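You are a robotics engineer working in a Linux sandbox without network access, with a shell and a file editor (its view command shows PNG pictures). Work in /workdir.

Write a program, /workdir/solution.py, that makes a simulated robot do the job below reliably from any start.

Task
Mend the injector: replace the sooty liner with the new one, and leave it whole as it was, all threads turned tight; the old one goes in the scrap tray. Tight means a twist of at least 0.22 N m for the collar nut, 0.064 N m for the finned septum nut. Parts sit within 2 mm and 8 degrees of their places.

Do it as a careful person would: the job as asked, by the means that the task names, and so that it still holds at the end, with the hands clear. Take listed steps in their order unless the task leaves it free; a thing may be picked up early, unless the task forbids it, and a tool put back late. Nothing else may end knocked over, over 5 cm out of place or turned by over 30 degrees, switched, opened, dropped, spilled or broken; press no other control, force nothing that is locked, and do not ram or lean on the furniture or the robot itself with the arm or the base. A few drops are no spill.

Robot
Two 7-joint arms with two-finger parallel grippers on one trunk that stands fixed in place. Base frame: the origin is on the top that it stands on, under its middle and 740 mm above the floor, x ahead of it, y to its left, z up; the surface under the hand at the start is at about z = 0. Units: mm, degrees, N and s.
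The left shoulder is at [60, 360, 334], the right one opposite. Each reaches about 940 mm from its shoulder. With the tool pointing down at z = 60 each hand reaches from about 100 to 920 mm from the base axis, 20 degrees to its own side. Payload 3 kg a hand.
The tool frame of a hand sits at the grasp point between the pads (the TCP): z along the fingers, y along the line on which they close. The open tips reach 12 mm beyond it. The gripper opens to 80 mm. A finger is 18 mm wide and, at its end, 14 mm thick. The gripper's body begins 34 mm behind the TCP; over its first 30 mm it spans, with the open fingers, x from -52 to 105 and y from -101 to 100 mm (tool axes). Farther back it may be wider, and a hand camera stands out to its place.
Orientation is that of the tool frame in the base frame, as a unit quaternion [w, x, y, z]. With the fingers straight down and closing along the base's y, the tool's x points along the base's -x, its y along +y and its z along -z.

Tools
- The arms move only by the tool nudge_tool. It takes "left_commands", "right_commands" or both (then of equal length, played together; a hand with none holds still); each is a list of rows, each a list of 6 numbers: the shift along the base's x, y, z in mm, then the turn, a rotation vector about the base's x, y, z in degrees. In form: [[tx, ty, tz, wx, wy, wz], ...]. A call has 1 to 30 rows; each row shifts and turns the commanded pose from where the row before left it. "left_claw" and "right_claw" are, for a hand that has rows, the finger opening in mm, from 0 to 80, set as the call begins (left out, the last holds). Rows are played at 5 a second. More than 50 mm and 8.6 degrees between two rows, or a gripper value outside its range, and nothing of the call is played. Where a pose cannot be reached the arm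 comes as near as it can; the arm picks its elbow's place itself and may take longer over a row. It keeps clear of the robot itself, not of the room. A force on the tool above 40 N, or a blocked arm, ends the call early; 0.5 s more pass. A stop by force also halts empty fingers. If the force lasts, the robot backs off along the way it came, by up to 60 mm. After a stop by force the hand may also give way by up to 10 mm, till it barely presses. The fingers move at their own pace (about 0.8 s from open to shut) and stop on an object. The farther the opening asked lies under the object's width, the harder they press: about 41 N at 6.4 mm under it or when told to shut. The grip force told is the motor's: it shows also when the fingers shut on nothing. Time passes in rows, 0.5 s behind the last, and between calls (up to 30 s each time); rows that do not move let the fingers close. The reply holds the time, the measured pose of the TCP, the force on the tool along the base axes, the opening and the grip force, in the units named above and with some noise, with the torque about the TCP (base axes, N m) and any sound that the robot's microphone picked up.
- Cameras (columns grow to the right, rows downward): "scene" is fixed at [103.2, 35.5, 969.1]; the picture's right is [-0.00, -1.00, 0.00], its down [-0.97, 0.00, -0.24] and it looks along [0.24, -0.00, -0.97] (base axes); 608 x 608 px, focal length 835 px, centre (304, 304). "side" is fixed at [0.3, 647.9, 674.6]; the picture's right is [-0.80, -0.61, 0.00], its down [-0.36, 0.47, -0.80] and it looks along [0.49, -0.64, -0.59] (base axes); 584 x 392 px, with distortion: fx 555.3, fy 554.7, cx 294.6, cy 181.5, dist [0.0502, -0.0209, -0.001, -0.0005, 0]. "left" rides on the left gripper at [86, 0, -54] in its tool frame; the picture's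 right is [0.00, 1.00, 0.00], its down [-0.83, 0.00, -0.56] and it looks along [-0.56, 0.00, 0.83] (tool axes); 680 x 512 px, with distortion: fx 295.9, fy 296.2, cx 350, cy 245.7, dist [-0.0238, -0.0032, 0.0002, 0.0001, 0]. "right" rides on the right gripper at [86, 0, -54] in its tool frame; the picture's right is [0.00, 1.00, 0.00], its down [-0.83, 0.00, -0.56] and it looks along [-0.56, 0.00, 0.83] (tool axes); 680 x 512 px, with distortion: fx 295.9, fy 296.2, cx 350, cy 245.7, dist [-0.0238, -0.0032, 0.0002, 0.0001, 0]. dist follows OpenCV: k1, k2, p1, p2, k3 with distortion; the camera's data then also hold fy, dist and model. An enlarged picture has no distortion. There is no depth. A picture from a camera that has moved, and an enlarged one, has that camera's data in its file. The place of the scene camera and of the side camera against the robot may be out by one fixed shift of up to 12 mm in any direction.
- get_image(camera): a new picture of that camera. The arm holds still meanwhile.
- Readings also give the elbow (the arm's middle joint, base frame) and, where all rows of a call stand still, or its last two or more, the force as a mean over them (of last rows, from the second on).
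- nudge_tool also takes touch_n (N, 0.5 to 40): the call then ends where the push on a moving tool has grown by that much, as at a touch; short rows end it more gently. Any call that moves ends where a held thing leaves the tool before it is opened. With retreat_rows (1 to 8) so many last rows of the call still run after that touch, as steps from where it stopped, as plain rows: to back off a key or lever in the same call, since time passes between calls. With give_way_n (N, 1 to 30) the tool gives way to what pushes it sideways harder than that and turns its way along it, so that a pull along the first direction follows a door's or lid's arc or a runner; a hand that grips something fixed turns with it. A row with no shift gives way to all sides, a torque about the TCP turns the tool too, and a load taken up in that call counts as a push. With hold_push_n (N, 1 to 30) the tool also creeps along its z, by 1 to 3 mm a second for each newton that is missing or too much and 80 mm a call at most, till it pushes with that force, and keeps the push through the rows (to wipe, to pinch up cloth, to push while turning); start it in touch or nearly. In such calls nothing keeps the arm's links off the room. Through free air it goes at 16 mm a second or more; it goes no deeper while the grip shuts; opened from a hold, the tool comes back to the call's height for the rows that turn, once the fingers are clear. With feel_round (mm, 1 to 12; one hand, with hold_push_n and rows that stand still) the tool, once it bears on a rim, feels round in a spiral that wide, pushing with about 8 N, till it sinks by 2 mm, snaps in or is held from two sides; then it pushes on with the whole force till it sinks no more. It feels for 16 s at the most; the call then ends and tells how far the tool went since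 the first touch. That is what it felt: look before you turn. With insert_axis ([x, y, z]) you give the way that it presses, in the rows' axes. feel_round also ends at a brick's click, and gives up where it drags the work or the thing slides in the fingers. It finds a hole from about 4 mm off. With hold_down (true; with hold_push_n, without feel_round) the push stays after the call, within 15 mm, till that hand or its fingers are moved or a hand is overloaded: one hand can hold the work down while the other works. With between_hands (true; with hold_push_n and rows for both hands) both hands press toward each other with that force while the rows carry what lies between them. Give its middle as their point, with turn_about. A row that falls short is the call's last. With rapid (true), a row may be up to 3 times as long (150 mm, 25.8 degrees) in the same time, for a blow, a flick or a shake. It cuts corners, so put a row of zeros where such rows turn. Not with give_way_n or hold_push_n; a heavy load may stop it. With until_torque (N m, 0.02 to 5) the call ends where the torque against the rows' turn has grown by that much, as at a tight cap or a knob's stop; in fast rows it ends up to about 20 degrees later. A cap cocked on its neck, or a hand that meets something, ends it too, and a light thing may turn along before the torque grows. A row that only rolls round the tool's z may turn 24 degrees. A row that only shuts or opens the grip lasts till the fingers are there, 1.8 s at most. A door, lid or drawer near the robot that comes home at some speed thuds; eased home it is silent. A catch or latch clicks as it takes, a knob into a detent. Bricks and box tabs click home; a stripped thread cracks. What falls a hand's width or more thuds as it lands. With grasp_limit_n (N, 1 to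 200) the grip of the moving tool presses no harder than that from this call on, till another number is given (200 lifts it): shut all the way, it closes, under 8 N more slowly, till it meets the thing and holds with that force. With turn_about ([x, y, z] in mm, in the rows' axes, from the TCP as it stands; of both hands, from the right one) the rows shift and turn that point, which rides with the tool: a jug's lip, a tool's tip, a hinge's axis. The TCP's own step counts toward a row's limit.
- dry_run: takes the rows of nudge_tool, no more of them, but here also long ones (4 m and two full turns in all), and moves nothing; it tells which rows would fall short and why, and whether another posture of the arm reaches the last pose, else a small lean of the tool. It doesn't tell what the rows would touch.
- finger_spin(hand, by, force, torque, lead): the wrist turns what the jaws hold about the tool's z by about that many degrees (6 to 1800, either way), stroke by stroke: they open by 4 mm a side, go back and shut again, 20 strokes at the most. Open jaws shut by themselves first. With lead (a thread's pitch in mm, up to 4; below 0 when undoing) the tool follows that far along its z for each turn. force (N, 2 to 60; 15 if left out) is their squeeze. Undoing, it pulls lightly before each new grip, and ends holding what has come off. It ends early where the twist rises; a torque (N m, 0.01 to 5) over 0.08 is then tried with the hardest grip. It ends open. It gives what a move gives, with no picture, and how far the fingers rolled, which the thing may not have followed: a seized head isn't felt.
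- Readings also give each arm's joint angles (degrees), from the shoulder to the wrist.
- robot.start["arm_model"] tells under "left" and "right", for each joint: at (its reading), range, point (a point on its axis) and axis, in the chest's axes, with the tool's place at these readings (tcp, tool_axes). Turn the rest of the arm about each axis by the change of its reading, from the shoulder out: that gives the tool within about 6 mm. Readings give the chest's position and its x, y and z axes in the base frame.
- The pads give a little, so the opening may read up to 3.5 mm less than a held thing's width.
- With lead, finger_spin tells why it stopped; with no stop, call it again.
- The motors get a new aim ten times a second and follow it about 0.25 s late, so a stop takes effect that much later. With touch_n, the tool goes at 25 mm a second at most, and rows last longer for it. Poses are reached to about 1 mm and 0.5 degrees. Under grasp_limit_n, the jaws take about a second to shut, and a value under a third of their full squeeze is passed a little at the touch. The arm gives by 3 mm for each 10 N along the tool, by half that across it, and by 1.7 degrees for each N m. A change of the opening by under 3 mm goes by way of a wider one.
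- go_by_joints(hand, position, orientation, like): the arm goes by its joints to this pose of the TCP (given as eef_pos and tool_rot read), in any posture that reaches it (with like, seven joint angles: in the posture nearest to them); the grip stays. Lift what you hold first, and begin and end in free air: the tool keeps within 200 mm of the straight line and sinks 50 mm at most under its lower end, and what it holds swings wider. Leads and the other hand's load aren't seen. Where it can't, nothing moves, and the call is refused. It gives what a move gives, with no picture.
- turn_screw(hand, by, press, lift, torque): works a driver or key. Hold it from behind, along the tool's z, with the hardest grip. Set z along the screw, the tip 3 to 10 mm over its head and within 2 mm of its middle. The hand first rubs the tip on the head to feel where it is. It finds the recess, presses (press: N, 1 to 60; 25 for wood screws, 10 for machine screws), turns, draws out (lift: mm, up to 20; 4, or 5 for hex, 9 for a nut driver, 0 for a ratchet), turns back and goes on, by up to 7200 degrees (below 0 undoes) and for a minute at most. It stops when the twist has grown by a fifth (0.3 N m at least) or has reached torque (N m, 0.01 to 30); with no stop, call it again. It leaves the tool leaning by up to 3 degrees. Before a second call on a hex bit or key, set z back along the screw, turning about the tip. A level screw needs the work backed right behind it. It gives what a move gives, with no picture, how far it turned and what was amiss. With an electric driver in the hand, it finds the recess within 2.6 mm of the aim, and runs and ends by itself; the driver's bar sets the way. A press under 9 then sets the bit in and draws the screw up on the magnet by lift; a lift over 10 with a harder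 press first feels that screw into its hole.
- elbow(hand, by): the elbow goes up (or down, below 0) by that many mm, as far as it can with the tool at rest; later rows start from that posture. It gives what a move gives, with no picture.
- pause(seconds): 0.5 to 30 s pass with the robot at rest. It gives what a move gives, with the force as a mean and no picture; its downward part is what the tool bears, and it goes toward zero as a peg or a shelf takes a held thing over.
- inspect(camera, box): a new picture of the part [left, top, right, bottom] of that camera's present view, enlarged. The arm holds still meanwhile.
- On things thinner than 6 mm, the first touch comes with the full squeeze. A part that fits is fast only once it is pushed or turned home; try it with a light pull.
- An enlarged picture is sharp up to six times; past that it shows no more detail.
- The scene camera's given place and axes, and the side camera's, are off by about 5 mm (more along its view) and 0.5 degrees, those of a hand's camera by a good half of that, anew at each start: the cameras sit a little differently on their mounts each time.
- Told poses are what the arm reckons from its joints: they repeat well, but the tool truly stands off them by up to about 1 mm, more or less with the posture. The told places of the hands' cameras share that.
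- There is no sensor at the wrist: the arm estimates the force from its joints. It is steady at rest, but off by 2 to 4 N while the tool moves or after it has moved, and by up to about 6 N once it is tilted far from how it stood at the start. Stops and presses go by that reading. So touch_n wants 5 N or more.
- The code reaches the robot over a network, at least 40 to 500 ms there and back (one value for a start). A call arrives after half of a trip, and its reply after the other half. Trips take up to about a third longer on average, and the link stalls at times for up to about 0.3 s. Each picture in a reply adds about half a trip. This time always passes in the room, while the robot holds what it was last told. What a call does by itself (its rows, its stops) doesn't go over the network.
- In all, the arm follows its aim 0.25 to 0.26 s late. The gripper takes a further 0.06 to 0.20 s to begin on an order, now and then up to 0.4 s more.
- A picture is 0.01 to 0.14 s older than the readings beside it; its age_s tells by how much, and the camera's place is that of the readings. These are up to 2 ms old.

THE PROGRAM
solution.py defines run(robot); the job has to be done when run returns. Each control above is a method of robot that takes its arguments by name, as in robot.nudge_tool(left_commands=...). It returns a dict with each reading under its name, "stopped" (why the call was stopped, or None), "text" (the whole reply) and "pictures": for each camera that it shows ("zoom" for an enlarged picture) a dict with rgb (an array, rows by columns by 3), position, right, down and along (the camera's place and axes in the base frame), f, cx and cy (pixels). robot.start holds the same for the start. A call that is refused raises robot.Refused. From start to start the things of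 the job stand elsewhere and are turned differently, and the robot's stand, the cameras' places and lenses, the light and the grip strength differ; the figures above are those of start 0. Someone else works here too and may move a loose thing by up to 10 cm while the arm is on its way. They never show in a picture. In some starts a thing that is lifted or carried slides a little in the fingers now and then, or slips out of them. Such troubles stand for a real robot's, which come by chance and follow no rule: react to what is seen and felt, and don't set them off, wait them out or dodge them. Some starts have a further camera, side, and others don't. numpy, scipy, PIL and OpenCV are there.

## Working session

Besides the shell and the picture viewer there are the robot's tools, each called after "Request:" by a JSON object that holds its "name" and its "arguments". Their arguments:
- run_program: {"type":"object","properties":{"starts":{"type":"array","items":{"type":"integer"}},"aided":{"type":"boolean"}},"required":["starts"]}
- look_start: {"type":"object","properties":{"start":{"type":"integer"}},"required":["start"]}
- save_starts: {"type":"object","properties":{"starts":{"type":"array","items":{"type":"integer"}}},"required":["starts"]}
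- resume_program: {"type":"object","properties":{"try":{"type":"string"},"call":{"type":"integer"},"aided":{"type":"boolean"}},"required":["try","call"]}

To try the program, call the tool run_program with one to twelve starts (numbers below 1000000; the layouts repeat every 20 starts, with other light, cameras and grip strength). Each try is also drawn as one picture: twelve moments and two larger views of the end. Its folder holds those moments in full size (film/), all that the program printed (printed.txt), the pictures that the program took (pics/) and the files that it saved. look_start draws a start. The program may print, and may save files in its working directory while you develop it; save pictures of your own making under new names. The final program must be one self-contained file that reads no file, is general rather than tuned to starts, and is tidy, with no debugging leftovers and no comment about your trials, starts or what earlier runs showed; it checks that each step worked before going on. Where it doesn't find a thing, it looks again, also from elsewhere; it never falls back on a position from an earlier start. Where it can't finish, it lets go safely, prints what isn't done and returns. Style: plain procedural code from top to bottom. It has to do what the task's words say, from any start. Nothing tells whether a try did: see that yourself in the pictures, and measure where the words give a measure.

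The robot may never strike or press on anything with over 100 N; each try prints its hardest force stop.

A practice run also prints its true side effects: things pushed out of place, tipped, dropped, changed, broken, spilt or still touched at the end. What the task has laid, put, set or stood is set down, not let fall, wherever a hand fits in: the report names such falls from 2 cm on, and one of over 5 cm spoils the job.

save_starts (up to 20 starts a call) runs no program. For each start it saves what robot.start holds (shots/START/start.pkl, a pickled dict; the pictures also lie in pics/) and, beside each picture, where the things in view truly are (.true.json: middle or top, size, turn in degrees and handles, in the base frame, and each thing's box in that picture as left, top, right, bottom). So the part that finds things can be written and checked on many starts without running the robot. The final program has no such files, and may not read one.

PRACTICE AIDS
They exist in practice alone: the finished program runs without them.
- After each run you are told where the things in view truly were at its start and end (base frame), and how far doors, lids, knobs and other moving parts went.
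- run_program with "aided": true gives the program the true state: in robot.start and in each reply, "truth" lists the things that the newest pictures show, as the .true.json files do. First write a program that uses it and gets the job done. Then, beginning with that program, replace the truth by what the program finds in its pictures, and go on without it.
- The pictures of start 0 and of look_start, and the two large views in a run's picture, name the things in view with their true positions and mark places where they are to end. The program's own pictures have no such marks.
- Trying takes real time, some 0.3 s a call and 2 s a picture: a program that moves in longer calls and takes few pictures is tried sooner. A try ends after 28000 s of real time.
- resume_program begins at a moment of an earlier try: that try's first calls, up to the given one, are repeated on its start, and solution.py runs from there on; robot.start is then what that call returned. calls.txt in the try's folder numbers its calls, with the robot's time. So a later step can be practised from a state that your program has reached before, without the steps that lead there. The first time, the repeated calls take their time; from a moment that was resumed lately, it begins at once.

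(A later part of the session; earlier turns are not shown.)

```bash
cd /workdir; ls; ls dev; cat dev/lib.py; cat dev/s2.py
```

```text
dev
pics
runs
shots
solution.py
start0
e1.py
e2.py
e3.py
e4.py
e5.py
e6.py
e7.py
e8.py
lib.py
mk.sh
s1.py
s2.py
sheet.py
import numpy as np, cv2, time
from PIL import Image
from scipy.spatial.transform import Rotation as Rot
S={}; RB=[None]; CMD={}
R0=Rot.from_matrix(np.diag([-1.,1,-1]))
def init(robot):
    RB[0]=robot; S.clear(); S.update(robot.start); S['w0']=time.time()
    for h in('left','right'): CMD[h]=[pos(h),rot(h)]
def brief(r,h):
    known=('t:','left_','right_','chest')
    ex=[l for l in r['text'].split('\n') if not l.startswith(known) and 'joints allow' not in l and 'stops so far' not in l and l!=r['stopped']]
    return f"w={time.time()-S['w0']:.0f} t={r.get('t')} e={np.round(pos(h)-CMD[h][0],1).tolist()} j7={r.get(h+'_joint angles')[6]} p={r.get(h+'_eef_pos')} yaw={yaw(h):.1f} F={r.get(h+'_wrist_force')} T={r.get(h+'_ft_torque')} o={r.get(h+'_opening')} g={r.get(h+'_gripper_force')} {('STOP:'+r['stopped'][:100]) if r['stopped'] else ''} {ex or ''}"
def call(name,h,tag='',**kw):
    r=getattr(RB[0],name)(**kw); S.update(r)
    for k in('left','right'):
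        if k+'_commands' in kw:
            a=np.array(kw[k+'_commands']); p0=CMD[k][0].copy(); CMD[k][0]=p0+a[:,:3].sum(0)
            for w in a[:,3:]: CMD[k][1]=Rot.from_rotvec(w,degrees=True)*CMD[k][1]
            if 'out of reach' in r['text']: CMD[k]=[pos(k),rot(k)]
            elif r['stopped']:
                d=CMD[k][0]-p0
                if "row's line" in r['stopped'] and np.linalg.norm(d)>0: d/=np.linalg.norm(d); CMD[k]=[p0+d*((pos(k)-p0)@d),rot(k)]
                else: CMD[k]=[pos(k),rot(k)]
    if name not in('nudge_tool','pause'): CMD[h]=[pos(h),rot(h)]
    if tag is not None: print(name[:5],tag,brief(r,h))
    return r
def pos(h): return np.array(S[h+'_eef_pos'],float)
def rot(h):
    w,x,y,z=S[h+'_tool_rot']; return Rot.from_quat([x,y,z,w])
def yaw(h):
    m=rot(h).as_matrix(); return np.degrees(np.arctan2(-m[1,0],-m[0,0]))
def down(y,tilt=0): return Rot.from_euler('z',y,degrees=True)*Rot.from_euler('y',tilt,degrees=True)*R0
def move(h,p=None,R=None,step=40,astep=8,claw=None,tag='',settle=0,**kw):
    d=np.zeros(3) if p is None else np.asarray(p,float)-CMD[h][0]
    w=np.zeros(3) if R is None else (R*CMD[h][1].inv()).as_rotvec(degrees=True)
    n=int(max(1,np.ceil(np.linalg.norm(d)/step),np.ceil(np.linalg.norm(w)/astep)))
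    rows=[list(map(float,np.r_[d,w]/n))]*n+[[0.]*6]*settle
    if claw is not None: kw[h+'_claw']=claw
    while rows:
        r=call('nudge_tool',h,tag,**{h+'_commands':rows[:30]},**kw); rows=rows[30:]
        if r['stopped']: break
    return r
def rel(h,d,w=(0,0,0),n=1,claw=None,tag='',settle=0,**kw):
    if claw is not None: kw[h+'_claw']=claw
    return call('nudge_tool',h,tag,**{h+'_commands':[list(map(float,np.r_[d,w]/n))]*n+[[0.]*6]*settle},**kw)
def grip(h,o,tag='grip',**kw): return rel(h,(0,0,0),claw=o,tag=tag,**kw)
def proj(c,P):
    d=np.asarray(P,float)-c['position']; z=d@c['along']
    return np.array([c['cx']+c['f']*(d@c['right'])/z, c['cy']+c['f']*(d@c['down'])/z]),z
def handcam(h):
    m=rot(h).as_matrix()
    return dict(position=pos(h)+m@[86,0,-54],right=m@[0,1,0],down=m@[-.8272,0,-.5619],along=m@[-.5619,0,.8272],f=295.9,cx=350.,cy=245.7)
CAM={}
def zoom(cam,P,rad,name):
    if cam in('left','right'): c=handcam(cam); W,H=680,512
    else:
        if cam not in CAM: CAM[cam]=RB[0].get_image(camera=cam)['pictures'][cam]
        c=CAM[cam]; H,W=c['rgb'].shape[:2]
    u,z=proj(c,P); hh=max(rad*c['f']/z,H/12); ww=hh*W/H
    box=[int(max(0,u[0]-ww)),int(max(0,u[1]-hh)),int(min(W,u[0]+ww)),int(min(H,u[1]+hh))]
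    r=RB[0].inspect(camera=cam,box=box)
    Image.fromarray(r['pictures']['zoom']['rgb']).save('z_'+name+'.png')
    if 'truth' in r: S['truth']=r['truth']
    return r['pictures']['zoom']
def pic(cam,name):
    r=RB[0].get_image(camera=cam); Image.fromarray(r['pictures'][cam]['rgb']).save('z_'+name+'.png')
    if 'truth' in r: S['truth']=r['truth']
    return r['pictures'][cam]
def truth(show=False):
    T=S['truth']; T=T['things'] if isinstance(T,dict) else T
    T={t['name']:t for t in T if 'centre' in t}
    if show: print('TRUTH','; '.join(f"{n} {t['centre']} y{t['yaw']} t{t['tilt']} {t['foot_top_z']}" for n,t in T.items() if (any(k in n for k in show.split(',')) if isinstance(show,str) else not any(k in n for k in('leaflet','glove','wipes')))))
    return T

def roll(h,a,claw=None,tag='roll',wait=0,step=24,**kw):
    n=int(np.ceil(abs(a)/step)); ax=-CMD[h][1].as_matrix()[:,2]
    if claw is not None: kw[h+'_claw']=claw
    return call('nudge_tool',h,tag,**{h+'_commands':[[0.]*6]*wait+[[0,0,0]+list(map(float,ax*a/n))]*n},**kw)
def j7(h): return S[h+'_joint angles'][6]
import pickle
LOG=[]
def log(name,p,h='right'):
    q={k:v for k,v in p.items() if k!='rgb'}; q['png']=cv2.imencode('.png',p['rgb'][:,:,::-1])[1]
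    LOG.append(dict(name=name,pic=q,pos=pos(h),quat=S[h+'_tool_rot'],opening=S[h+'_opening'],truth=S.get('truth'),t=S['t']))
    pickle.dump(LOG,open('log.pkl','wb'))
def both(pl,Rl,pr,Rr,tag='both'):
    kw={}; D={}
    for h,p,R in(('left',pl,Rl),('right',pr,Rr)): D[h]=np.r_[np.asarray(p,float)-CMD[h][0],(R*CMD[h][1].inv()).as_rotvec(degrees=True)]
    n=int(max(np.ceil(max(np.linalg.norm(d[:3])/48,np.linalg.norm(d[3:])/8.4)) for d in D.values()))
    return call('nudge_tool','right',tag,**{h+'_commands':[list(map(float,d/n))]*n for h,d in D.items()})
_f=open('log.txt','w')
def print(*a): _f.write(' '.join(map(str,a))+'\n'); _f.flush()
def az(p): return np.degrees(np.arctan2(p[1]+360,p[0]-60))
def things():
    A=S['truth']['things'] if isinstance(S['truth'],dict) else S['truth']
    return {a['name']:a for a in A if 'yaw' in a and ('centre' in a or a['name'] not in [b['name'] for b in A if 'centre' in b])}
def dry(h,p,R):
    d=np.asarray(p,float)-CMD[h][0]; w=(R*CMD[h][1].inv()).as_rotvec(degrees=True)
    r=RB[0].dry_run(**{h+'_commands':[list(map(float,np.r_[d,w]))]}); return r
def relt(name,h='right'):
    pic(h,'tmp'); T=things(); out=[]
    if name in T:
        t=T[name]; d=rot(h).inv().apply(np.array(t['centre'])-pos(h))
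        out.append(f"REL {name} t={S['t']} {np.round(d,1).tolist()} yaw {(t['yaw']-yaw(h)+180)%360-180:.0f} tilt {t['tilt']} size {t['size']} o={S[h+'_opening']} at {t['centre']}")
    else: out.append('REL %s unseen o=%s'%(name,S[h+'_opening']))
    for n,t in T.items():
        p=np.array(t.get('centre',t.get('top')))[:2]
        if n in FIRST and n not in('liner','heat guard') and np.linalg.norm(p-FIRST[n])>5: out.append(f'MOVED {n} {FIRST[n]} {p} t={S["t"]}')
        FIRST[n]=p
    print('\n'.join(out))
FIRST={}
def run(robot):
    init(robot); h='right'; T=things()
    for n,t in T.items(): FIRST[n]=np.array(t.get('centre',t.get('top')))[:2]
    c=np.array(T['heat guard']['centre']); c[2]=0
    l=np.array(T['liner']['centre']); l[2]=0
    t=np.r_[FIRST['scrap tray'],0]; lf=T['injector leaflet']['centre']
    pl=pos('left'); pr=pos(h)
    both([pl[0],pl[1],400],down(0),[pr[0],pr[1],max(pr[2],330)],down(0))
    both([400,490,430],down(0),c+[0,0,330],down(az(c)))
    log('over',pic(h,'over'))
    move(h,c+[0,0,170],step=48,tag='look'); print(S['right_joint angles'],S['right_elbow']); relt('heat guard')
    call('elbow',h,hand=h,by=100); print(S['right_joint angles'],S['right_elbow'])
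    c=np.r_[FIRST['heat guard'],0]
    move(h,c+[0,0,160],down(az(c)))
    move(h,c+[0,0,104],step=25,tag='down'); relt('heat guard')
    grip(h,0,grasp_limit_n=25)
    rel(h,(0,0,108),n=6,tag='lift'); relt('heat guard')
    best=None
    for x in range(170,460,10):
        for y in range(-150,260,10):
            p=np.array([x,y,0.]); m=min(np.linalg.norm(p-c)-140,np.linalg.norm(p-l)-110,np.linalg.norm(p-t)-115,lf[0]-96-45-x,np.hypot(x,y)-170,np.hypot(x-60,y+360)-330,np.hypot(x-60,y-360)-230)
            sc=min(m,15)-0.05*np.linalg.norm(p-c)
            if best is None or sc>best[0]: best=(sc,p,m)
    p=best[1]
    move(h,p+[0,0,212],down(0),tag='carry'); relt('heat guard'); move(h,p+[0,0,80],tag='lower'); relt('heat guard')
    rel(h,(0,0,-24),n=4,touch_n=6,tag='touch'); grip(h,80)
    move(h,p+[0,0,220],tag='up',claw=24); relt('heat guard')
    yl=np.degrees(np.arctan2(360-l[1],60-l[0]))
    move(h,(l+c)/2+[0,0,220],down(az(l)),step=48,tag='via')
    for y in (0,45,90,yl,150,180):
        r=dry(h,l+[0,0,85],down(y)); print('DRY',round(y),{k:v for k,v in r.items() if k not in('pictures','truth')})
    yl=yl if np.hypot(l[0]-60,l[1]-360)<240 else az(l)
    move(h,l+[0,0,220],down(yl),step=48,tag='stand'); relt('liner'); print(S['right_joint angles'])
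    l=np.r_[FIRST['liner'],0]
    move(h,l+[0,0,120],tag='stand'); relt('liner'); l=np.r_[FIRST['liner'],0]
    move(h,l+[0,0,85.5],step=15,tag='down'); grip(h,0,grasp_limit_n=15)
    rel(h,(0,0,140),n=6,tag='lift'); relt('liner')
    for k in range(2):
        move(h,c+[0,0,226],down(az(c)),tag='carry'); relt('liner')
        move(h,l+[0,0,226],down(yl),tag='carry'); relt('liner')
    move(h,l+[0,0,126],tag='carry'); move(h,l+[0,0,86],tag='carry',touch_n=6); grip(h,20); move(h,l+[0,0,226],tag='up',claw=80)
    move(h,p+[0,0,200],down(0),tag='back'); relt('heat guard'); p=np.r_[FIRST['heat guard'],0]
    move(h,p+[0,0,120],tag='back'); relt('heat guard'); p=np.r_[FIRST['heat guard'],0]
    move(h,p+[0,0,64],tag='down'); grip(h,0,grasp_limit_n=25)
    move(h,p+[0,0,212],tag='lift'); relt('heat guard')
    move(h,c+[0,0,212],tag='carry'); relt('heat guard')
    move(h,c+[0,0,118],tag='on',step=20); rel(h,(0,0,-20),n=4,touch_n=15,tag='press'); relt('heat guard')
    rel(h,(0,0,6),n=6,touch_n=6,tag='pull'); relt('heat guard')
    rel(h,(0,0,-10),n=4,touch_n=15,tag='press')
    grip(h,80); rel(h,(0,0,60),n=2); relt('heat guard')
```

```bash
cd /workdir; ls runs; for s in 113 119; do echo == $s; cut -c1-260 runs/012_start$s/log.txt | head -150; done
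```

```text
002_start6
003_start0
004_start0
005_start0
006_start0
007_start0
008_start0
009_start0
010_start0
011_start1
011_start11
011_start16
011_start3
011_start5
011_start8
012_start102
012_start104
012_start106
012_start107
012_start109
012_start110
012_start112
012_start113
012_start114
012_start116
012_start117
012_start119
== 113
nudge both w=1 t=0.9 e=[0.0, 0.0, 0.0] j7=-13.4 p=[473.3, -462.6, 390.5] yaw=-0.1 F=[-0.2, 0.1, 0.1] T=[0.02, -0.08, -0.04] o=80.0 g=0.0  
nudge both w=6 t=4.8 e=[0.1, -0.6, 0.1] j7=-18.4 p=[206.1, -20.6, 330.1] yaw=66.7 F=[-1.1, -0.6, -0.8] T=[-0.03, -0.26, -0.01] o=80.0 g=0.1  
nudge look w=12 t=7.5 e=[0.0, -0.6, 0.2] j7=-15.3 p=[206.0, -20.6, 170.2] yaw=66.7 F=[-1.5, -0.5, 0.0] T=[0.05, -0.19, 0.23] o=80.0 g=0.1  
[26.7, -17.2, 44.3, 160.5, 21.5, 33.8, -15.3] [1.0, -324.9, 653.1]
REL heat guard t=7.5 [-0.4, 0.3, 93.2] yaw -172 tilt 0 size [51.0, 50.0, 74.0] o=80.0 at [206.0, -20.0, 77.0]
elbow  w=15 t=9.7 e=[0.0, 0.0, 0.0] j7=-9.0 p=[205.7, -20.9, 169.7] yaw=66.7 F=[-1.8, -1.4, -0.6] T=[0.02, -0.19, 0.07] o=80.0 g=0.0  ['right hand out of reach, approached as far as the arm can: row 1']
[40.7, -14.5, 28.7, 161.1, 12.7, 32.3, -9.0] [26.9, -336.1, 658.0]
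nudge  w=17 t=10.7 e=[0.0, 0.0, 0.2] j7=-8.3 p=[206.0, -20.0, 160.2] yaw=66.7 F=[-2.1, -0.1, -1.2] T=[-0.12, -0.27, 0.06] o=80.0 g=0.0  
nudge down w=19 t=12.2 e=[0.6, 0.3, 0.2] j7=-0.5 p=[206.6, -19.7, 104.2] yaw=66.7 F=[-1.1, 0.2, 0.1] T=[-0.24, -0.26, -0.03] o=80.0 g=0.1  
REL heat guard t=12.2 [0.6, 0.4, 27.2] yaw -172 tilt 0 size [51.0, 50.0, 74.0] o=80.0 at [206.0, -20.0, 77.0]
nudge grip w=25 t=15.2 e=[0.7, 0.2, 0.4] j7=-0.6 p=[206.7, -19.8, 104.4] yaw=66.7 F=[-0.9, 0.4, 0.3] T=[-0.16, -0.16, -0.01] o=50.5 g=21.8  
nudge lift w=29 t=17.5 e=[0.0, 0.0, 0.0] j7=-11.4 p=[205.4, -19.5, 211.5] yaw=66.7 F=[-2.1, 0.3, -1.0] T=[-0.15, -0.45, 0.08] o=16.4 g=0.0 STOP:stopped in row 6 (right hand): the held thing left the tool; the commanded pose is now the measured  ['heard: pop']
REL heat guard t=17.5 [-0.1, 1.2, 126.5] yaw -179 tilt 0 size [51.0, 50.0, 74.0] o=16.4 at [204.0, -18.0, 85.0]
nudge carry w=35 t=21.0 e=[0.2, -0.5, 0.3] j7=29.5 p=[320.2, -130.5, 212.3] yaw=0.0 F=[-1.7, 0.8, -0.9] T=[-0.34, -0.24, 0.02] o=0.0 g=14.0  
REL heat guard t=21.0 [115.7, 112.2, 128.0] yaw -112 tilt 0 size [51.0, 50.0, 74.0] o=0.0 at [204.0, -18.0, 85.0]
nudge lower w=40 t=23.5 e=[0.3, -0.1, 0.3] j7=46.7 p=[320.3, -130.1, 80.3] yaw=0.2 F=[-2.6, 0.6, 0.4] T=[-0.19, -0.42, 0.03] o=0.0 g=13.9  
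REL heat guard t=23.5 [115.9, 112.6, -4.7] yaw -112 tilt 0 size [51.0, 50.0, 74.0] o=0.0 at [204.0, -18.0, 85.0]
nudge touch w=46 t=26.1 e=[0.4, -1.0, 0.4] j7=57.6 p=[320.4, -131.0, 56.4] yaw=0.2 F=[-1.1, 1.1, 0.0] T=[-0.45, -0.06, -0.08] o=0.0 g=14.1  
nudge grip w=48 t=27.8 e=[0.5, -1.1, 0.4] j7=57.6 p=[320.5, -131.1, 56.4] yaw=0.2 F=[-1.2, 1.2, 0.0] T=[-0.43, -0.09, -0.04] o=79.7 g=0.1  
nudge up w=50 t=29.6 e=[-0.4, -0.6, 0.1] j7=27.0 p=[319.6, -130.6, 220.1] yaw=-0.0 F=[-1.6, 0.9, -1.0] T=[-0.45, -0.26, -0.08] o=44.6 g=0.0  
REL heat guard t=29.6 [115.6, 112.1, 135.5] yaw -112 tilt 0 size [51.0, 50.0, 74.0] o=44.6 at [204.0, -18.0, 85.0]
nudge via w=56 t=33.1 e=[0.4, 0.1, 0.3] j7=-6.8 p=[227.4, 60.1, 220.3] yaw=69.5 F=[-2.2, 0.3, -0.4] T=[-0.23, -0.32, -0.17] o=24.5 g=0.0  
DRY 0 {'stopped': None, 'text': 'every row is in reach', 'every row is in reach': ''}
DRY 45 {'stopped': None, 'text': 'every row is in reach', 'every row is in reach': ''}
DRY 90 {'stopped': None, 'text': 'every row is in reach', 'every row is in reach': ''}
DRY 131 {'stopped': None, 'text': 'every row is in reach', 'every row is in reach': ''}
DRY 150 {'stopped': None, 'text': 'every row is in reach', 'every row is in reach': ''}
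DRY 180 {'stopped': None, 'text': 'every row is in reach', 'every row is in reach': ''}
nudge stand w=62 t=36.4 e=[1.0, -0.2, 0.2] j7=5.0 p=[249.0, 139.8, 220.2] yaw=69.4 F=[-1.8, -0.1, -1.8] T=[-0.08, -0.3, -0.02] o=24.5 g=0.1  
REL liner t=36.4 [-0.6, 0.9, 173.2] yaw -159 tilt 0 size [10.0, 10.0, 78.0] o=24.5 at [248.0, 140.0, 47.0]
[30.3, 8.0, 39.3, 128.5, -7.1, 45.7, 5.0]
nudge stand w=66 t=38.7 e=[0.2, -0.5, 0.3] j7=14.4 p=[248.2, 139.5, 120.3] yaw=69.3 F=[-3.1, -0.2, 0.6] T=[-0.09, -0.4, 0.01] o=24.5 g=0.0  
REL liner t=38.7 [-0.4, 0.2, 73.3] yaw -159 tilt 0 size [10.0, 10.0, 78.0] o=24.5 at [248.0, 140.0, 47.0]
nudge down w=71 t=41.0 e=[0.0, -0.4, -0.5] j7=17.6 p=[248.0, 139.6, 85.0] yaw=69.4 F=[-1.3, 0.1, 0.0] T=[-0.26, -0.3, 0.17] o=24.5 g=0.1  
nudge grip w=75 t=43.0 e=[0.0, -0.5, -0.4] j7=17.6 p=[248.0, 139.5, 85.1] yaw=69.4 F=[-1.3, 0.0, -0.1] T=[-0.16, -0.24, 0.16] o=5.6 g=14.5  
nudge lift w=79 t=45.1 e=[0.0, -0.9, -0.2] j7=4.5 p=[248.0, 139.1, 225.3] yaw=69.3 F=[-2.0, 0.3, -2.0] T=[-0.28, -0.32, 0.02] o=5.6 g=13.8  
REL liner t=45.1 [-0.9, 0.2, 37.3] yaw -159 tilt 0 size [10.0, 10.0, 78.0] o=5.6 at [248.0, 140.0, 188.0]
nudge carry w=85 t=47.7 e=[0.2, -0.7, -0.4] j7=-15.2 p=[206.2, -20.7, 225.6] yaw=66.5 F=[-1.2, 1.0, -0.7] T=[-0.27, -0.12, 0.11] o=5.6 g=14.6  
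REL liner t=47.7 [-0.4, 0.4, 37.6] yaw -159 tilt 0 size [10.0, 10.0, 78.0] o=5.6 at [206.0, -20.0, 188.0]
nudge carry w=91 t=50.3 e=[0.3, -0.1, 0.7] j7=4.9 p=[248.3, 139.9, 226.7] yaw=69.3 F=[-1.9, 0.9, -0.6] T=[-0.25, -0.09, -0.13] o=5.6 g=14.8  
REL liner t=50.3 [0.1, 0.3, 38.7] yaw -159 tilt 0 size [10.0, 10.0, 78.0] o=5.6 at [248.0, 140.0, 188.0]
nudge carry w=97 t=53.0 e=[0.4, -0.9, -0.4] j7=-15.6 p=[206.4, -20.9, 225.6] yaw=66.7 F=[-1.9, 0.0, -1.0] T=[-0.01, -0.23, -0.16] o=5.6 g=14.2  
REL liner t=53.0 [-0.7, 0.9, 37.6] yaw -159 tilt 0 size [10.0, 10.0, 78.0] o=5.6 at [206.0, -20.0, 188.0]
nudge carry w=104 t=55.6 e=[0.9, 0.3, -0.5] j7=5.3 p=[248.9, 140.3, 225.5] yaw=69.4 F=[-1.3, 1.0, -1.2] T=[-0.35, -0.16, -0.05] o=5.6 g=14.2  
REL liner t=55.6 [0.5, 0.7, 38.5] yaw -159 tilt 0 size [10.0, 10.0, 78.0] o=5.6 at [248.0, 140.0, 187.0]
nudge carry w=110 t=57.9 e=[0.4, -1.2, -0.5] j7=15.4 p=[248.4, 138.8, 125.5] yaw=69.4 F=[-2.5, 0.6, 0.0] T=[-0.25, -0.43, 0.01] o=5.6 g=14.9  
nudge carry w=113 t=60.4 e=[0.1, -0.6, 0.0] j7=19.2 p=[248.1, 139.4, 86.0] yaw=69.4 F=[-2.9, 0.5, -1.2] T=[-0.17, -0.54, -0.05] o=5.6 g=14.6  
nudge grip w=115 t=61.6 e=[0.2, -0.6, 0.1] j7=19.2 p=[248.2, 139.4, 86.1] yaw=69.4 F=[-3.0, 0.3, -0.9] T=[-0.18, -0.52, -0.05] o=19.5 g=0.0  
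nudge up w=117 t=63.2 e=[0.4, -0.9, 0.1] j7=5.1 p=[248.4, 139.1, 226.1] yaw=69.3 F=[-1.1, -0.1, -1.7] T=[-0.19, -0.34, -0.09] o=80.0 g=0.1  
nudge back w=120 t=65.9 e=[0.0, -0.8, 0.1] j7=26.4 p=[320.0, -130.8, 200.1] yaw=-0.0 F=[-2.3, 1.0, -0.1] T=[-0.31, -0.33, 0.09] o=80.0 g=0.0  
REL heat guard t=65.9 [116.2, 112.6, 115.1] yaw -112 tilt 0 size [51.0, 50.0, 74.0] o=80.0 at [204.0, -18.0, 85.0]
nudge back w=125 t=68.7 e=[0.0, -0.3, -0.1] j7=59.1 p=[204.0, -18.3, 119.9] yaw=0.2 F=[-2.5, -0.2, -0.6] T=[-0.07, -0.57, 0.02] o=80.0 g=0.1  
REL heat guard t=68.7 [-1.8, -1.5, 41.9] yaw -89 tilt 0 size [51.0, 50.0, 74.0] o=80.0 at [206.0, -20.0, 78.0]
nudge down w=130 t=71.0 e=[0.0, 0.0, 0.0] j7=75.3 p=[205.5, -18.1, 96.8] yaw=-0.1 F=[-0.9, 0.6, 0.1] T=[-0.28, 0.05, -0.12] o=80.0 g=0.1 STOP:stopped in row 2 (right hand): the force on the tool passed its limit at 95 N (the readings are from 
nudge grip w=135 t=73.2 e=[0.5, -0.6, -0.4] j7=75.1 p=[206.0, -18.7, 96.4] yaw=-0.1 F=[-1.5, 0.6, 0.1] T=[-0.12, -0.16, -0.01] o=51.1 g=21.5  
nudge lift w=138 t=74.8 e=[-0.2, -0.1, -0.9] j7=47.0 p=[205.8, -20.1, 211.1] yaw=-0.1 F=[-1.1, -0.5, -1.2] T=[-0.11, -0.12, -0.01] o=50.8 g=22.1  
REL heat guard t=74.8 [-0.1, 0.2, 17.1] yaw -89 tilt 2 size [51.0, 50.0, 74.0] o=50.8 at [206.0, -20.0, 194.0]
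nudge carry w=143 t=76.6 e=[0.1, -0.1, -0.9] j7=47.0 p=[206.1, -20.1, 211.1] yaw=-0.1 F=[-0.7, -0.2, -1.1] T=[-0.03, -0.1, 0.0] o=50.8 g=21.5  
REL heat guard t=76.6 [0.2, 0.2, 17.1] yaw -89 tilt 2 size [51.0, 50.0, 74.0] o=50.8 at [206.0, -20.0, 194.0]
nudge on w=149 t=79.3 e=[1.0, -0.5, -1.4] j7=59.9 p=[207.0, -20.5, 116.6] yaw=-0.1 F=[-1.1, 0.0, -2.1] T=[-0.2, -0.18, 0.07] o=50.8 g=20.9  
nudge press w=152 t=80.9 e=[-0.1, 0.0, -0.9] j7=75.2 p=[205.9, -20.0, 97.1] yaw=0.0 F=[-1.4, 1.9, -0.8] T=[-0.17, -0.22, 0.09] o=50.8 g=21.4  
REL heat guard t=80.9 [0.0, 1.0, 18.1] yaw -89 tilt 2 size [51.0, 50.0, 74.0] o=50.8 at [206.0, -19.0, 79.0]
nudge pull w=160 t=83.8 e=[0.5, -0.8, -1.0] j7=69.6 p=[206.5, -20.8, 103.0] yaw=0.0 F=[-1.6, 1.3, -2.0] T=[-0.37, -0.27, -0.15] o=50.8 g=20.9  
REL heat guard t=83.8 [0.6, 0.9, 18.0] yaw -89 tilt 1 size [51.0, 50.0, 74.0] o=50.8 at [206.0, -20.0, 85.0]
nudge press w=168 t=86.3 e=[0.5, 0.0, 0.0] j7=76.0 p=[206.5, -20.0, 96.3] yaw=-0.1 F=[-3.2, -1.3, 4.8] T=[-0.16, -0.24, 0.04] o=50.8 g=20.7 STOP:stopped in row 4 (right hand): the force on the tool changed by as much as was asked; the commanded  
nudge grip w=171 t=87.8 e=[0.5, 0.1, 0.1] j7=75.9 p=[206.5, -19.9, 96.4] yaw=-0.1 F=[-0.7, 1.3, -1.1] T=[-0.3, -0.15, -0.11] o=79.7 g=0.0  
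nudge  w=173 t=89.1 e=[0.8, 0.0, -0.2] j7=49.5 p=[206.8, -20.0, 156.1] yaw=-0.1 F=[-2.4, 0.2, -2.7] T=[-0.24, -0.28, 0.0] o=79.7 g=0.1  
REL heat guard t=89.1 [1.4, -0.0, 78.1] yaw -89 tilt 0 size [51.0, 50.0, 74.0] o=79.7 at [206.0, -20.0, 78.0]
== 119
nudge both w=1 t=0.9 e=[-0.1, 0.0, -0.1] j7=20.2 p=[573.7, -171.1, 329.9] yaw=-0.0 F=[-1.1, -0.7, -1.5] T=[0.13, -0.02, 0.03] o=79.9 g=0.0  
nudge both w=3 t=3.1 e=[-0.4, -0.4, 0.0] j7=-1.6 p=[379.6, 41.6, 330.0] yaw=51.4 F=[-3.0, 0.5, -0.5] T=[-0.07, -0.41, 0.05] o=79.9 g=0.1  
nudge look w=8 t=5.1 e=[-0.5, 0.2, -0.1] j7=4.1 p=[379.5, 42.2, 169.9] yaw=51.3 F=[-1.2, 0.4, 1.7] T=[-0.12, -0.18, 0.04] o=79.9 g=0.0  
[31.3, 9.2, 20.0, 134.4, -5.4, 37.1, 4.1] [153.9, -269.8, 634.1]
REL heat guard t=5.1 [-0.2, -0.3, 92.9] yaw -145 tilt 0 size [51.0, 50.0, 74.0] o=79.9 at [380.0, 42.0, 77.0]
elbow  w=13 t=6.6 e=[0.0, 0.0, 0.0] j7=4.0 p=[379.5, 42.1, 170.2] yaw=51.3 F=[-1.0, 0.7, 0.0] T=[-0.15, -0.14, 0.02] o=79.9 g=0.0  ['right hand out of reach, approached as far as the arm can: row 1']
[31.3, 9.1, 20.0, 134.5, -5.3, 37.0, 4.0] [153.2, -269.9, 634.2]
nudge  w=14 t=7.5 e=[-0.2, -0.5, -0.1] j7=4.5 p=[379.8, 41.5, 159.9] yaw=51.3 F=[-1.8, -0.9, 2.1] T=[-0.06, -0.24, 0.07] o=79.9 g=0.0  
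nudge down w=15 t=8.8 e=[0.2, -0.6, -0.3] j7=8.2 p=[380.2, 41.4, 103.7] yaw=51.4 F=[-2.3, 0.2, 0.8] T=[-0.06, -0.23, 0.07] o=79.9 g=0.0  
REL heat guard t=8.8 [-0.4, 0.6, 26.7] yaw -145 tilt 0 size [51.0, 50.0, 74.0] o=79.9 at [380.0, 42.0, 77.0]
nudge grip w=21 t=11.6 e=[0.0, -0.6, -0.6] j7=8.2 p=[380.0, 41.4, 103.4] yaw=51.4 F=[-1.3, 0.5, 0.7] T=[-0.16, -0.06, 0.01] o=50.5 g=24.3  ['heard: pop']
nudge lift w=26 t=13.7 e=[0.0, 0.0, 0.0] j7=1.7 p=[380.1, 41.6, 200.8] yaw=51.4 F=[-0.9, 0.5, 0.7] T=[-0.11, -0.14, 0.0] o=14.9 g=0.1 STOP:stopped in row 6 (right hand): the held thing left the tool; the commanded pose is now the measured  
REL heat guard t=13.7 [0.9, 0.6, 122.8] yaw -150 tilt 0 size [51.0, 50.0, 74.0] o=14.9 at [379.0, 42.0, 78.0]
nudge carry w=30 t=16.3 e=[-0.3, 0.1, -1.0] j7=70.8 p=[239.7, 110.1, 211.0] yaw=-0.3 F=[-0.8, -2.0, -0.8] T=[0.14, -0.17, 0.0] o=0.0 g=8.1  
REL heat guard t=16.3 [-139.7, -67.0, 133.1] yaw -99 tilt 0 size [51.0, 50.0, 74.0] o=0.0 at [379.0, 42.0, 78.0]
nudge lower w=35 t=18.3 e=[-0.9, -0.4, -1.4] j7=81.7 p=[239.1, 109.6, 78.6] yaw=-0.0 F=[-1.8, 0.2, 0.7] T=[-0.01, -0.28, -0.03] o=0.0 g=7.3  
REL heat guard t=18.3 [-139.9, -67.6, 0.2] yaw -99 tilt 0 size [51.0, 50.0, 74.0] o=0.0 at [379.0, 42.0, 78.0]
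nudge touch w=40 t=20.5 e=[0.0, 0.0, -0.9] j7=83.6 p=[240.0, 110.0, 55.1] yaw=-0.1 F=[-0.9, -1.4, -0.5] T=[0.08, -0.08, 0.17] o=0.0 g=8.0  
nudge grip w=41 t=22.2 e=[-0.1, 0.0, -0.8] j7=83.7 p=[239.9, 110.0, 55.2] yaw=-0.0 F=[-0.7, -0.7, 0.2] T=[-0.01, -0.03, 0.15] o=79.4 g=0.1  
nudge up w=43 t=23.9 e=[-0.8, -0.3, -0.9] j7=69.8 p=[239.2, 109.7, 219.1] yaw=0.1 F=[-1.4, 0.6, 0.4] T=[-0.24, -0.18, 0.03] o=43.5 g=0.0  
REL heat guard t=23.9 [-139.7, -68.3, 141.0] yaw -99 tilt 0 size [51.0, 50.0, 74.0] o=43.5 at [379.0, 42.0, 78.0]
nudge via w=47 t=27.0 e=[-0.4, -0.1, -1.5] j7=-0.2 p=[355.1, 127.9, 218.5] yaw=64.7 F=[-0.6, -1.5, -0.6] T=[0.06, -0.12, 0.09] o=23.8 g=0.1  
DRY 0 {'stopped': None, 'text': 'every row is in reach', 'every row is in reach': ''}
DRY 45 {'stopped': None, 'text': 'every row is in reach', 'every row is in reach': ''}
DRY 90 {'stopped': None, 'text': 'every row is in reach', 'every row is in reach': ''}
DRY 152 {'stopped': None, 'text': 'every row is in reach', 'every row is in reach': ''}
DRY 150 {'stopped': None, 'text': 'every row is in reach', 'every row is in reach': ''}
DRY 180 {'stopped': None, 'text': 'every row is in reach', 'every row is in reach': ''}
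nudge stand w=50 t=29.3 e=[-0.3, 0.2, -1.2] j7=9.1 p=[330.7, 214.2, 218.8] yaw=64.5 F=[-1.0, 1.5, 0.2] T=[-0.2, -0.2, 0.13] o=23.8 g=0.0  
REL liner t=29.3 [-1.4, -0.0, 171.8] yaw -154 tilt 0 size [10.0, 10.0, 78.0] o=23.8 at [331.0, 214.0, 47.0]
[39.9, 24.4, 27.5, 105.6, -13.8, 53.8, 9.1]
nudge stand w=54 t=31.1 e=[-0.6, -0.1, -0.9] j7=12.5 p=[330.4, 213.9, 119.1] yaw=64.6 F=[-3.1, 0.4, 0.3] T=[-0.1, -0.31, -0.01] o=23.8 g=0.0  
REL liner t=31.1 [-0.4, -0.4, 72.1] yaw -154 tilt 0 size [10.0, 10.0, 78.0] o=23.8 at [331.0, 214.0, 47.0]
nudge down w=58 t=33.0 e=[-0.4, -0.3, -0.9] j7=13.7 p=[330.6, 213.7, 84.6] yaw=64.6 F=[-0.3, -1.0, 1.0] T=[-0.08, -0.1, 0.02] o=23.8 g=0.1  
nudge grip w=61 t=35.5 e=[-0.4, -0.3, -0.8] j7=13.7 p=[330.6, 213.7, 84.7] yaw=64.6 F=[-0.5, -0.5, 0.9] T=[-0.17, -0.15, 0.02] o=5.7 g=17.0  
nudge lift w=64 t=37.4 e=[-0.4, -0.4, -1.2] j7=8.8 p=[330.6, 213.6, 224.3] yaw=64.6 F=[-1.6, 0.4, -0.9] T=[-0.13, -0.24, 0.02] o=5.7 g=16.9  
REL liner t=37.4 [-0.6, -0.1, 37.3] yaw -154 tilt 0 size [10.0, 10.0, 78.0] o=5.7 at [331.0, 214.0, 187.0]
nudge carry w=71 t=39.8 e=[-0.3, 0.0, -1.0] j7=1.1 p=[379.7, 42.0, 225.0] yaw=51.6 F=[-0.9, 0.2, -0.1] T=[-0.1, -0.14, 0.02] o=5.7 g=17.7  
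REL liner t=39.8 [-0.4, -0.2, 38.0] yaw -154 tilt 1 size [10.0, 10.0, 78.0] o=5.7 at [380.0, 42.0, 187.0]
nudge carry w=76 t=42.0 e=[-0.9, 0.5, -1.5] j7=9.2 p=[330.1, 214.5, 224.5] yaw=64.6 F=[-2.0, -0.2, 0.6] T=[-0.03, -0.31, 0.14] o=5.7 g=17.2  
REL liner t=42.0 [0.5, -0.0, 37.5] yaw -154 tilt 0 size [10.0, 10.0, 78.0] o=5.7 at [330.0, 214.0, 187.0]
nudge carry w=83 t=44.5 e=[-0.4, -0.4, -1.0] j7=1.4 p=[379.6, 41.6, 225.0] yaw=51.3 F=[-0.7, -0.3, 1.6] T=[-0.08, -0.16, 0.01] o=5.7 g=17.0  
REL liner t=44.5 [-0.5, -0.0, 37.0] yaw -153 tilt 0 size [10.0, 10.0, 78.0] o=5.7 at [380.0, 42.0, 188.0]
nudge carry w=88 t=46.7 e=[-0.2, -0.4, -1.3] j7=9.3 p=[330.8, 213.6, 224.7] yaw=64.5 F=[-2.3, 1.0, 0.3] T=[-0.13, -0.34, 0.17] o=5.7 g=16.7  
REL liner t=46.7 [-1.0, 1.5, 37.7] yaw -154 tilt 0 size [10.0, 10.0, 78.0] o=5.7 at [330.0, 215.0, 187.0]
nudge carry w=93 t=48.7 e=[-0.3, -0.1, -1.1] j7=12.6 p=[330.7, 213.9, 124.9] yaw=64.6 F=[-2.3, -0.5, 1.3] T=[0.01, -0.33, 0.03] o=5.7 g=16.9  
nudge carry w=97 t=51.0 e=[-0.8, 0.1, -1.2] j7=14.1 p=[330.2, 214.1, 84.8] yaw=64.6 F=[-1.7, -1.5, 0.4] T=[0.07, -0.2, 0.1] o=5.7 g=17.3  
nudge grip w=98 t=52.1 e=[-0.7, 0.1, -1.3] j7=14.0 p=[330.3, 214.1, 84.7] yaw=64.6 F=[-1.9, -0.7, 1.0] T=[-0.05, -0.24, 0.09] o=19.7 g=0.0  
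nudge up w=99 t=53.5 e=[-1.1, -0.3, -1.3] j7=9.1 p=[329.9, 213.7, 224.7] yaw=64.5 F=[-1.8, -0.6, 0.5] T=[-0.06, -0.32, 0.04] o=79.9 g=0.1  
nudge back w=101 t=56.0 e=[-0.7, -0.7, -1.2] j7=71.3 p=[239.3, 109.3, 198.8] yaw=-0.2 F=[-1.7, -1.1, 0.2] T=[0.07, -0.24, -0.08] o=79.9 g=0.0  
REL heat guard t=56.0 [-139.7, -66.5, 121.2] yaw -99 tilt 0 size [51.0, 50.0, 74.0] o=79.9 at [379.0, 42.0, 78.0]
nudge back w=106 t=58.4 e=[0.1, -0.7, -1.1] j7=57.8 p=[379.1, 41.3, 118.9] yaw=0.1 F=[-1.9, 0.0, -0.9] T=[-0.11, -0.3, 0.01] o=79.9 g=0.1  
REL heat guard t=58.4 [0.1, 0.8, 40.9] yaw -99 tilt 0 size [51.0, 50.0, 74.0] o=79.9 at [379.0, 42.0, 78.0]
nudge down w=111 t=60.1 e=[0.0, 0.0, 0.0] j7=59.4 p=[378.9, 41.4, 96.7] yaw=0.0 F=[-1.7, -2.6, 3.3] T=[-0.02, -0.13, -0.03] o=79.9 g=0.0 STOP:stopped in row 2 (right hand): the force on the tool passed its limit at 40 N (the readings are from 
nudge grip w=115 t=62.2 e=[0.1, 0.2, 0.0] j7=59.4 p=[379.0, 41.6, 96.7] yaw=-0.0 F=[-1.3, -0.4, 3.8] T=[-0.11, -0.13, -0.05] o=50.2 g=23.0  
nudge lift w=119 t=63.5 e=[0.0, 0.2, -1.2] j7=53.0 p=[379.0, 42.2, 210.8] yaw=-0.0 F=[-1.7, 0.7, -2.0] T=[-0.18, -0.33, 0.08] o=50.2 g=23.2  
REL heat guard t=63.5 [-1.0, -0.2, 17.8] yaw -99 tilt 0 size [51.0, 50.0, 74.0] o=50.2 at [380.0, 42.0, 193.0]
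nudge carry w=122 t=64.9 e=[0.1, 0.3, -1.0] j7=53.0 p=[380.1, 42.3, 211.0] yaw=-0.0 F=[-1.7, 0.1, -0.6] T=[-0.14, -0.31, 0.18] o=50.2 g=23.6  
REL heat guard t=64.9 [-0.9, -0.3, 18.0] yaw -99 tilt 0 size [51.0, 50.0, 74.0] o=50.2 at [381.0, 42.0, 193.0]
nudge on w=128 t=67.1 e=[0.2, 0.4, -1.1] j7=58.1 p=[380.2, 42.4, 116.9] yaw=-0.0 F=[-1.1, -0.6, -0.7] T=[-0.12, -0.31, -0.01] o=50.2 g=23.4  
nudge press w=130 t=68.6 e=[-0.4, 0.4, -0.6] j7=59.4 p=[379.6, 42.4, 97.4] yaw=-0.0 F=[-1.5, 0.6, 0.0] T=[-0.19, -0.3, 0.07] o=50.2 g=23.0  
REL heat guard t=68.6 [-0.4, -0.4, 18.4] yaw -99 tilt 0 size [51.0, 50.0, 74.0] o=50.2 at [380.0, 42.0, 79.0]
nudge pull w=138 t=71.1 e=[-0.4, 0.2, -1.2] j7=59.1 p=[379.6, 42.2, 102.8] yaw=-0.0 F=[-0.1, 0.9, -0.8] T=[-0.17, -0.13, 0.08] o=50.2 g=23.2  
REL heat guard t=71.1 [-0.4, -0.2, 17.8] yaw -99 tilt 0 size [51.0, 50.0, 74.0] o=50.2 at [380.0, 42.0, 85.0]
nudge press w=143 t=73.1 e=[-0.3, 0.4, 2.7] j7=59.7 p=[379.7, 42.4, 96.7] yaw=-0.0 F=[-3.4, -2.7, 8.5] T=[-0.03, -0.24, 0.13] o=50.2 g=23.5  
nudge grip w=146 t=74.8 e=[-0.4, 0.2, 2.8] j7=59.7 p=[379.6, 42.2, 96.8] yaw=-0.1 F=[-1.3, -1.2, 0.4] T=[0.08, -0.17, 0.1] o=79.9 g=0.1  
nudge  w=148 t=75.9 e=[-0.2, 0.0, -0.7] j7=55.7 p=[379.8, 42.0, 153.3] yaw=-0.0 F=[-0.6, 0.1, 0.0] T=[-0.1, -0.18, -0.01] o=79.9 g=0.1  
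REL heat guard t=75.9 [-0.5, 0.2, 75.3] yaw -99 tilt 0 size [51.0, 50.0, 74.0] o=79.9 at [380.0, 42.0, 78.0]
```

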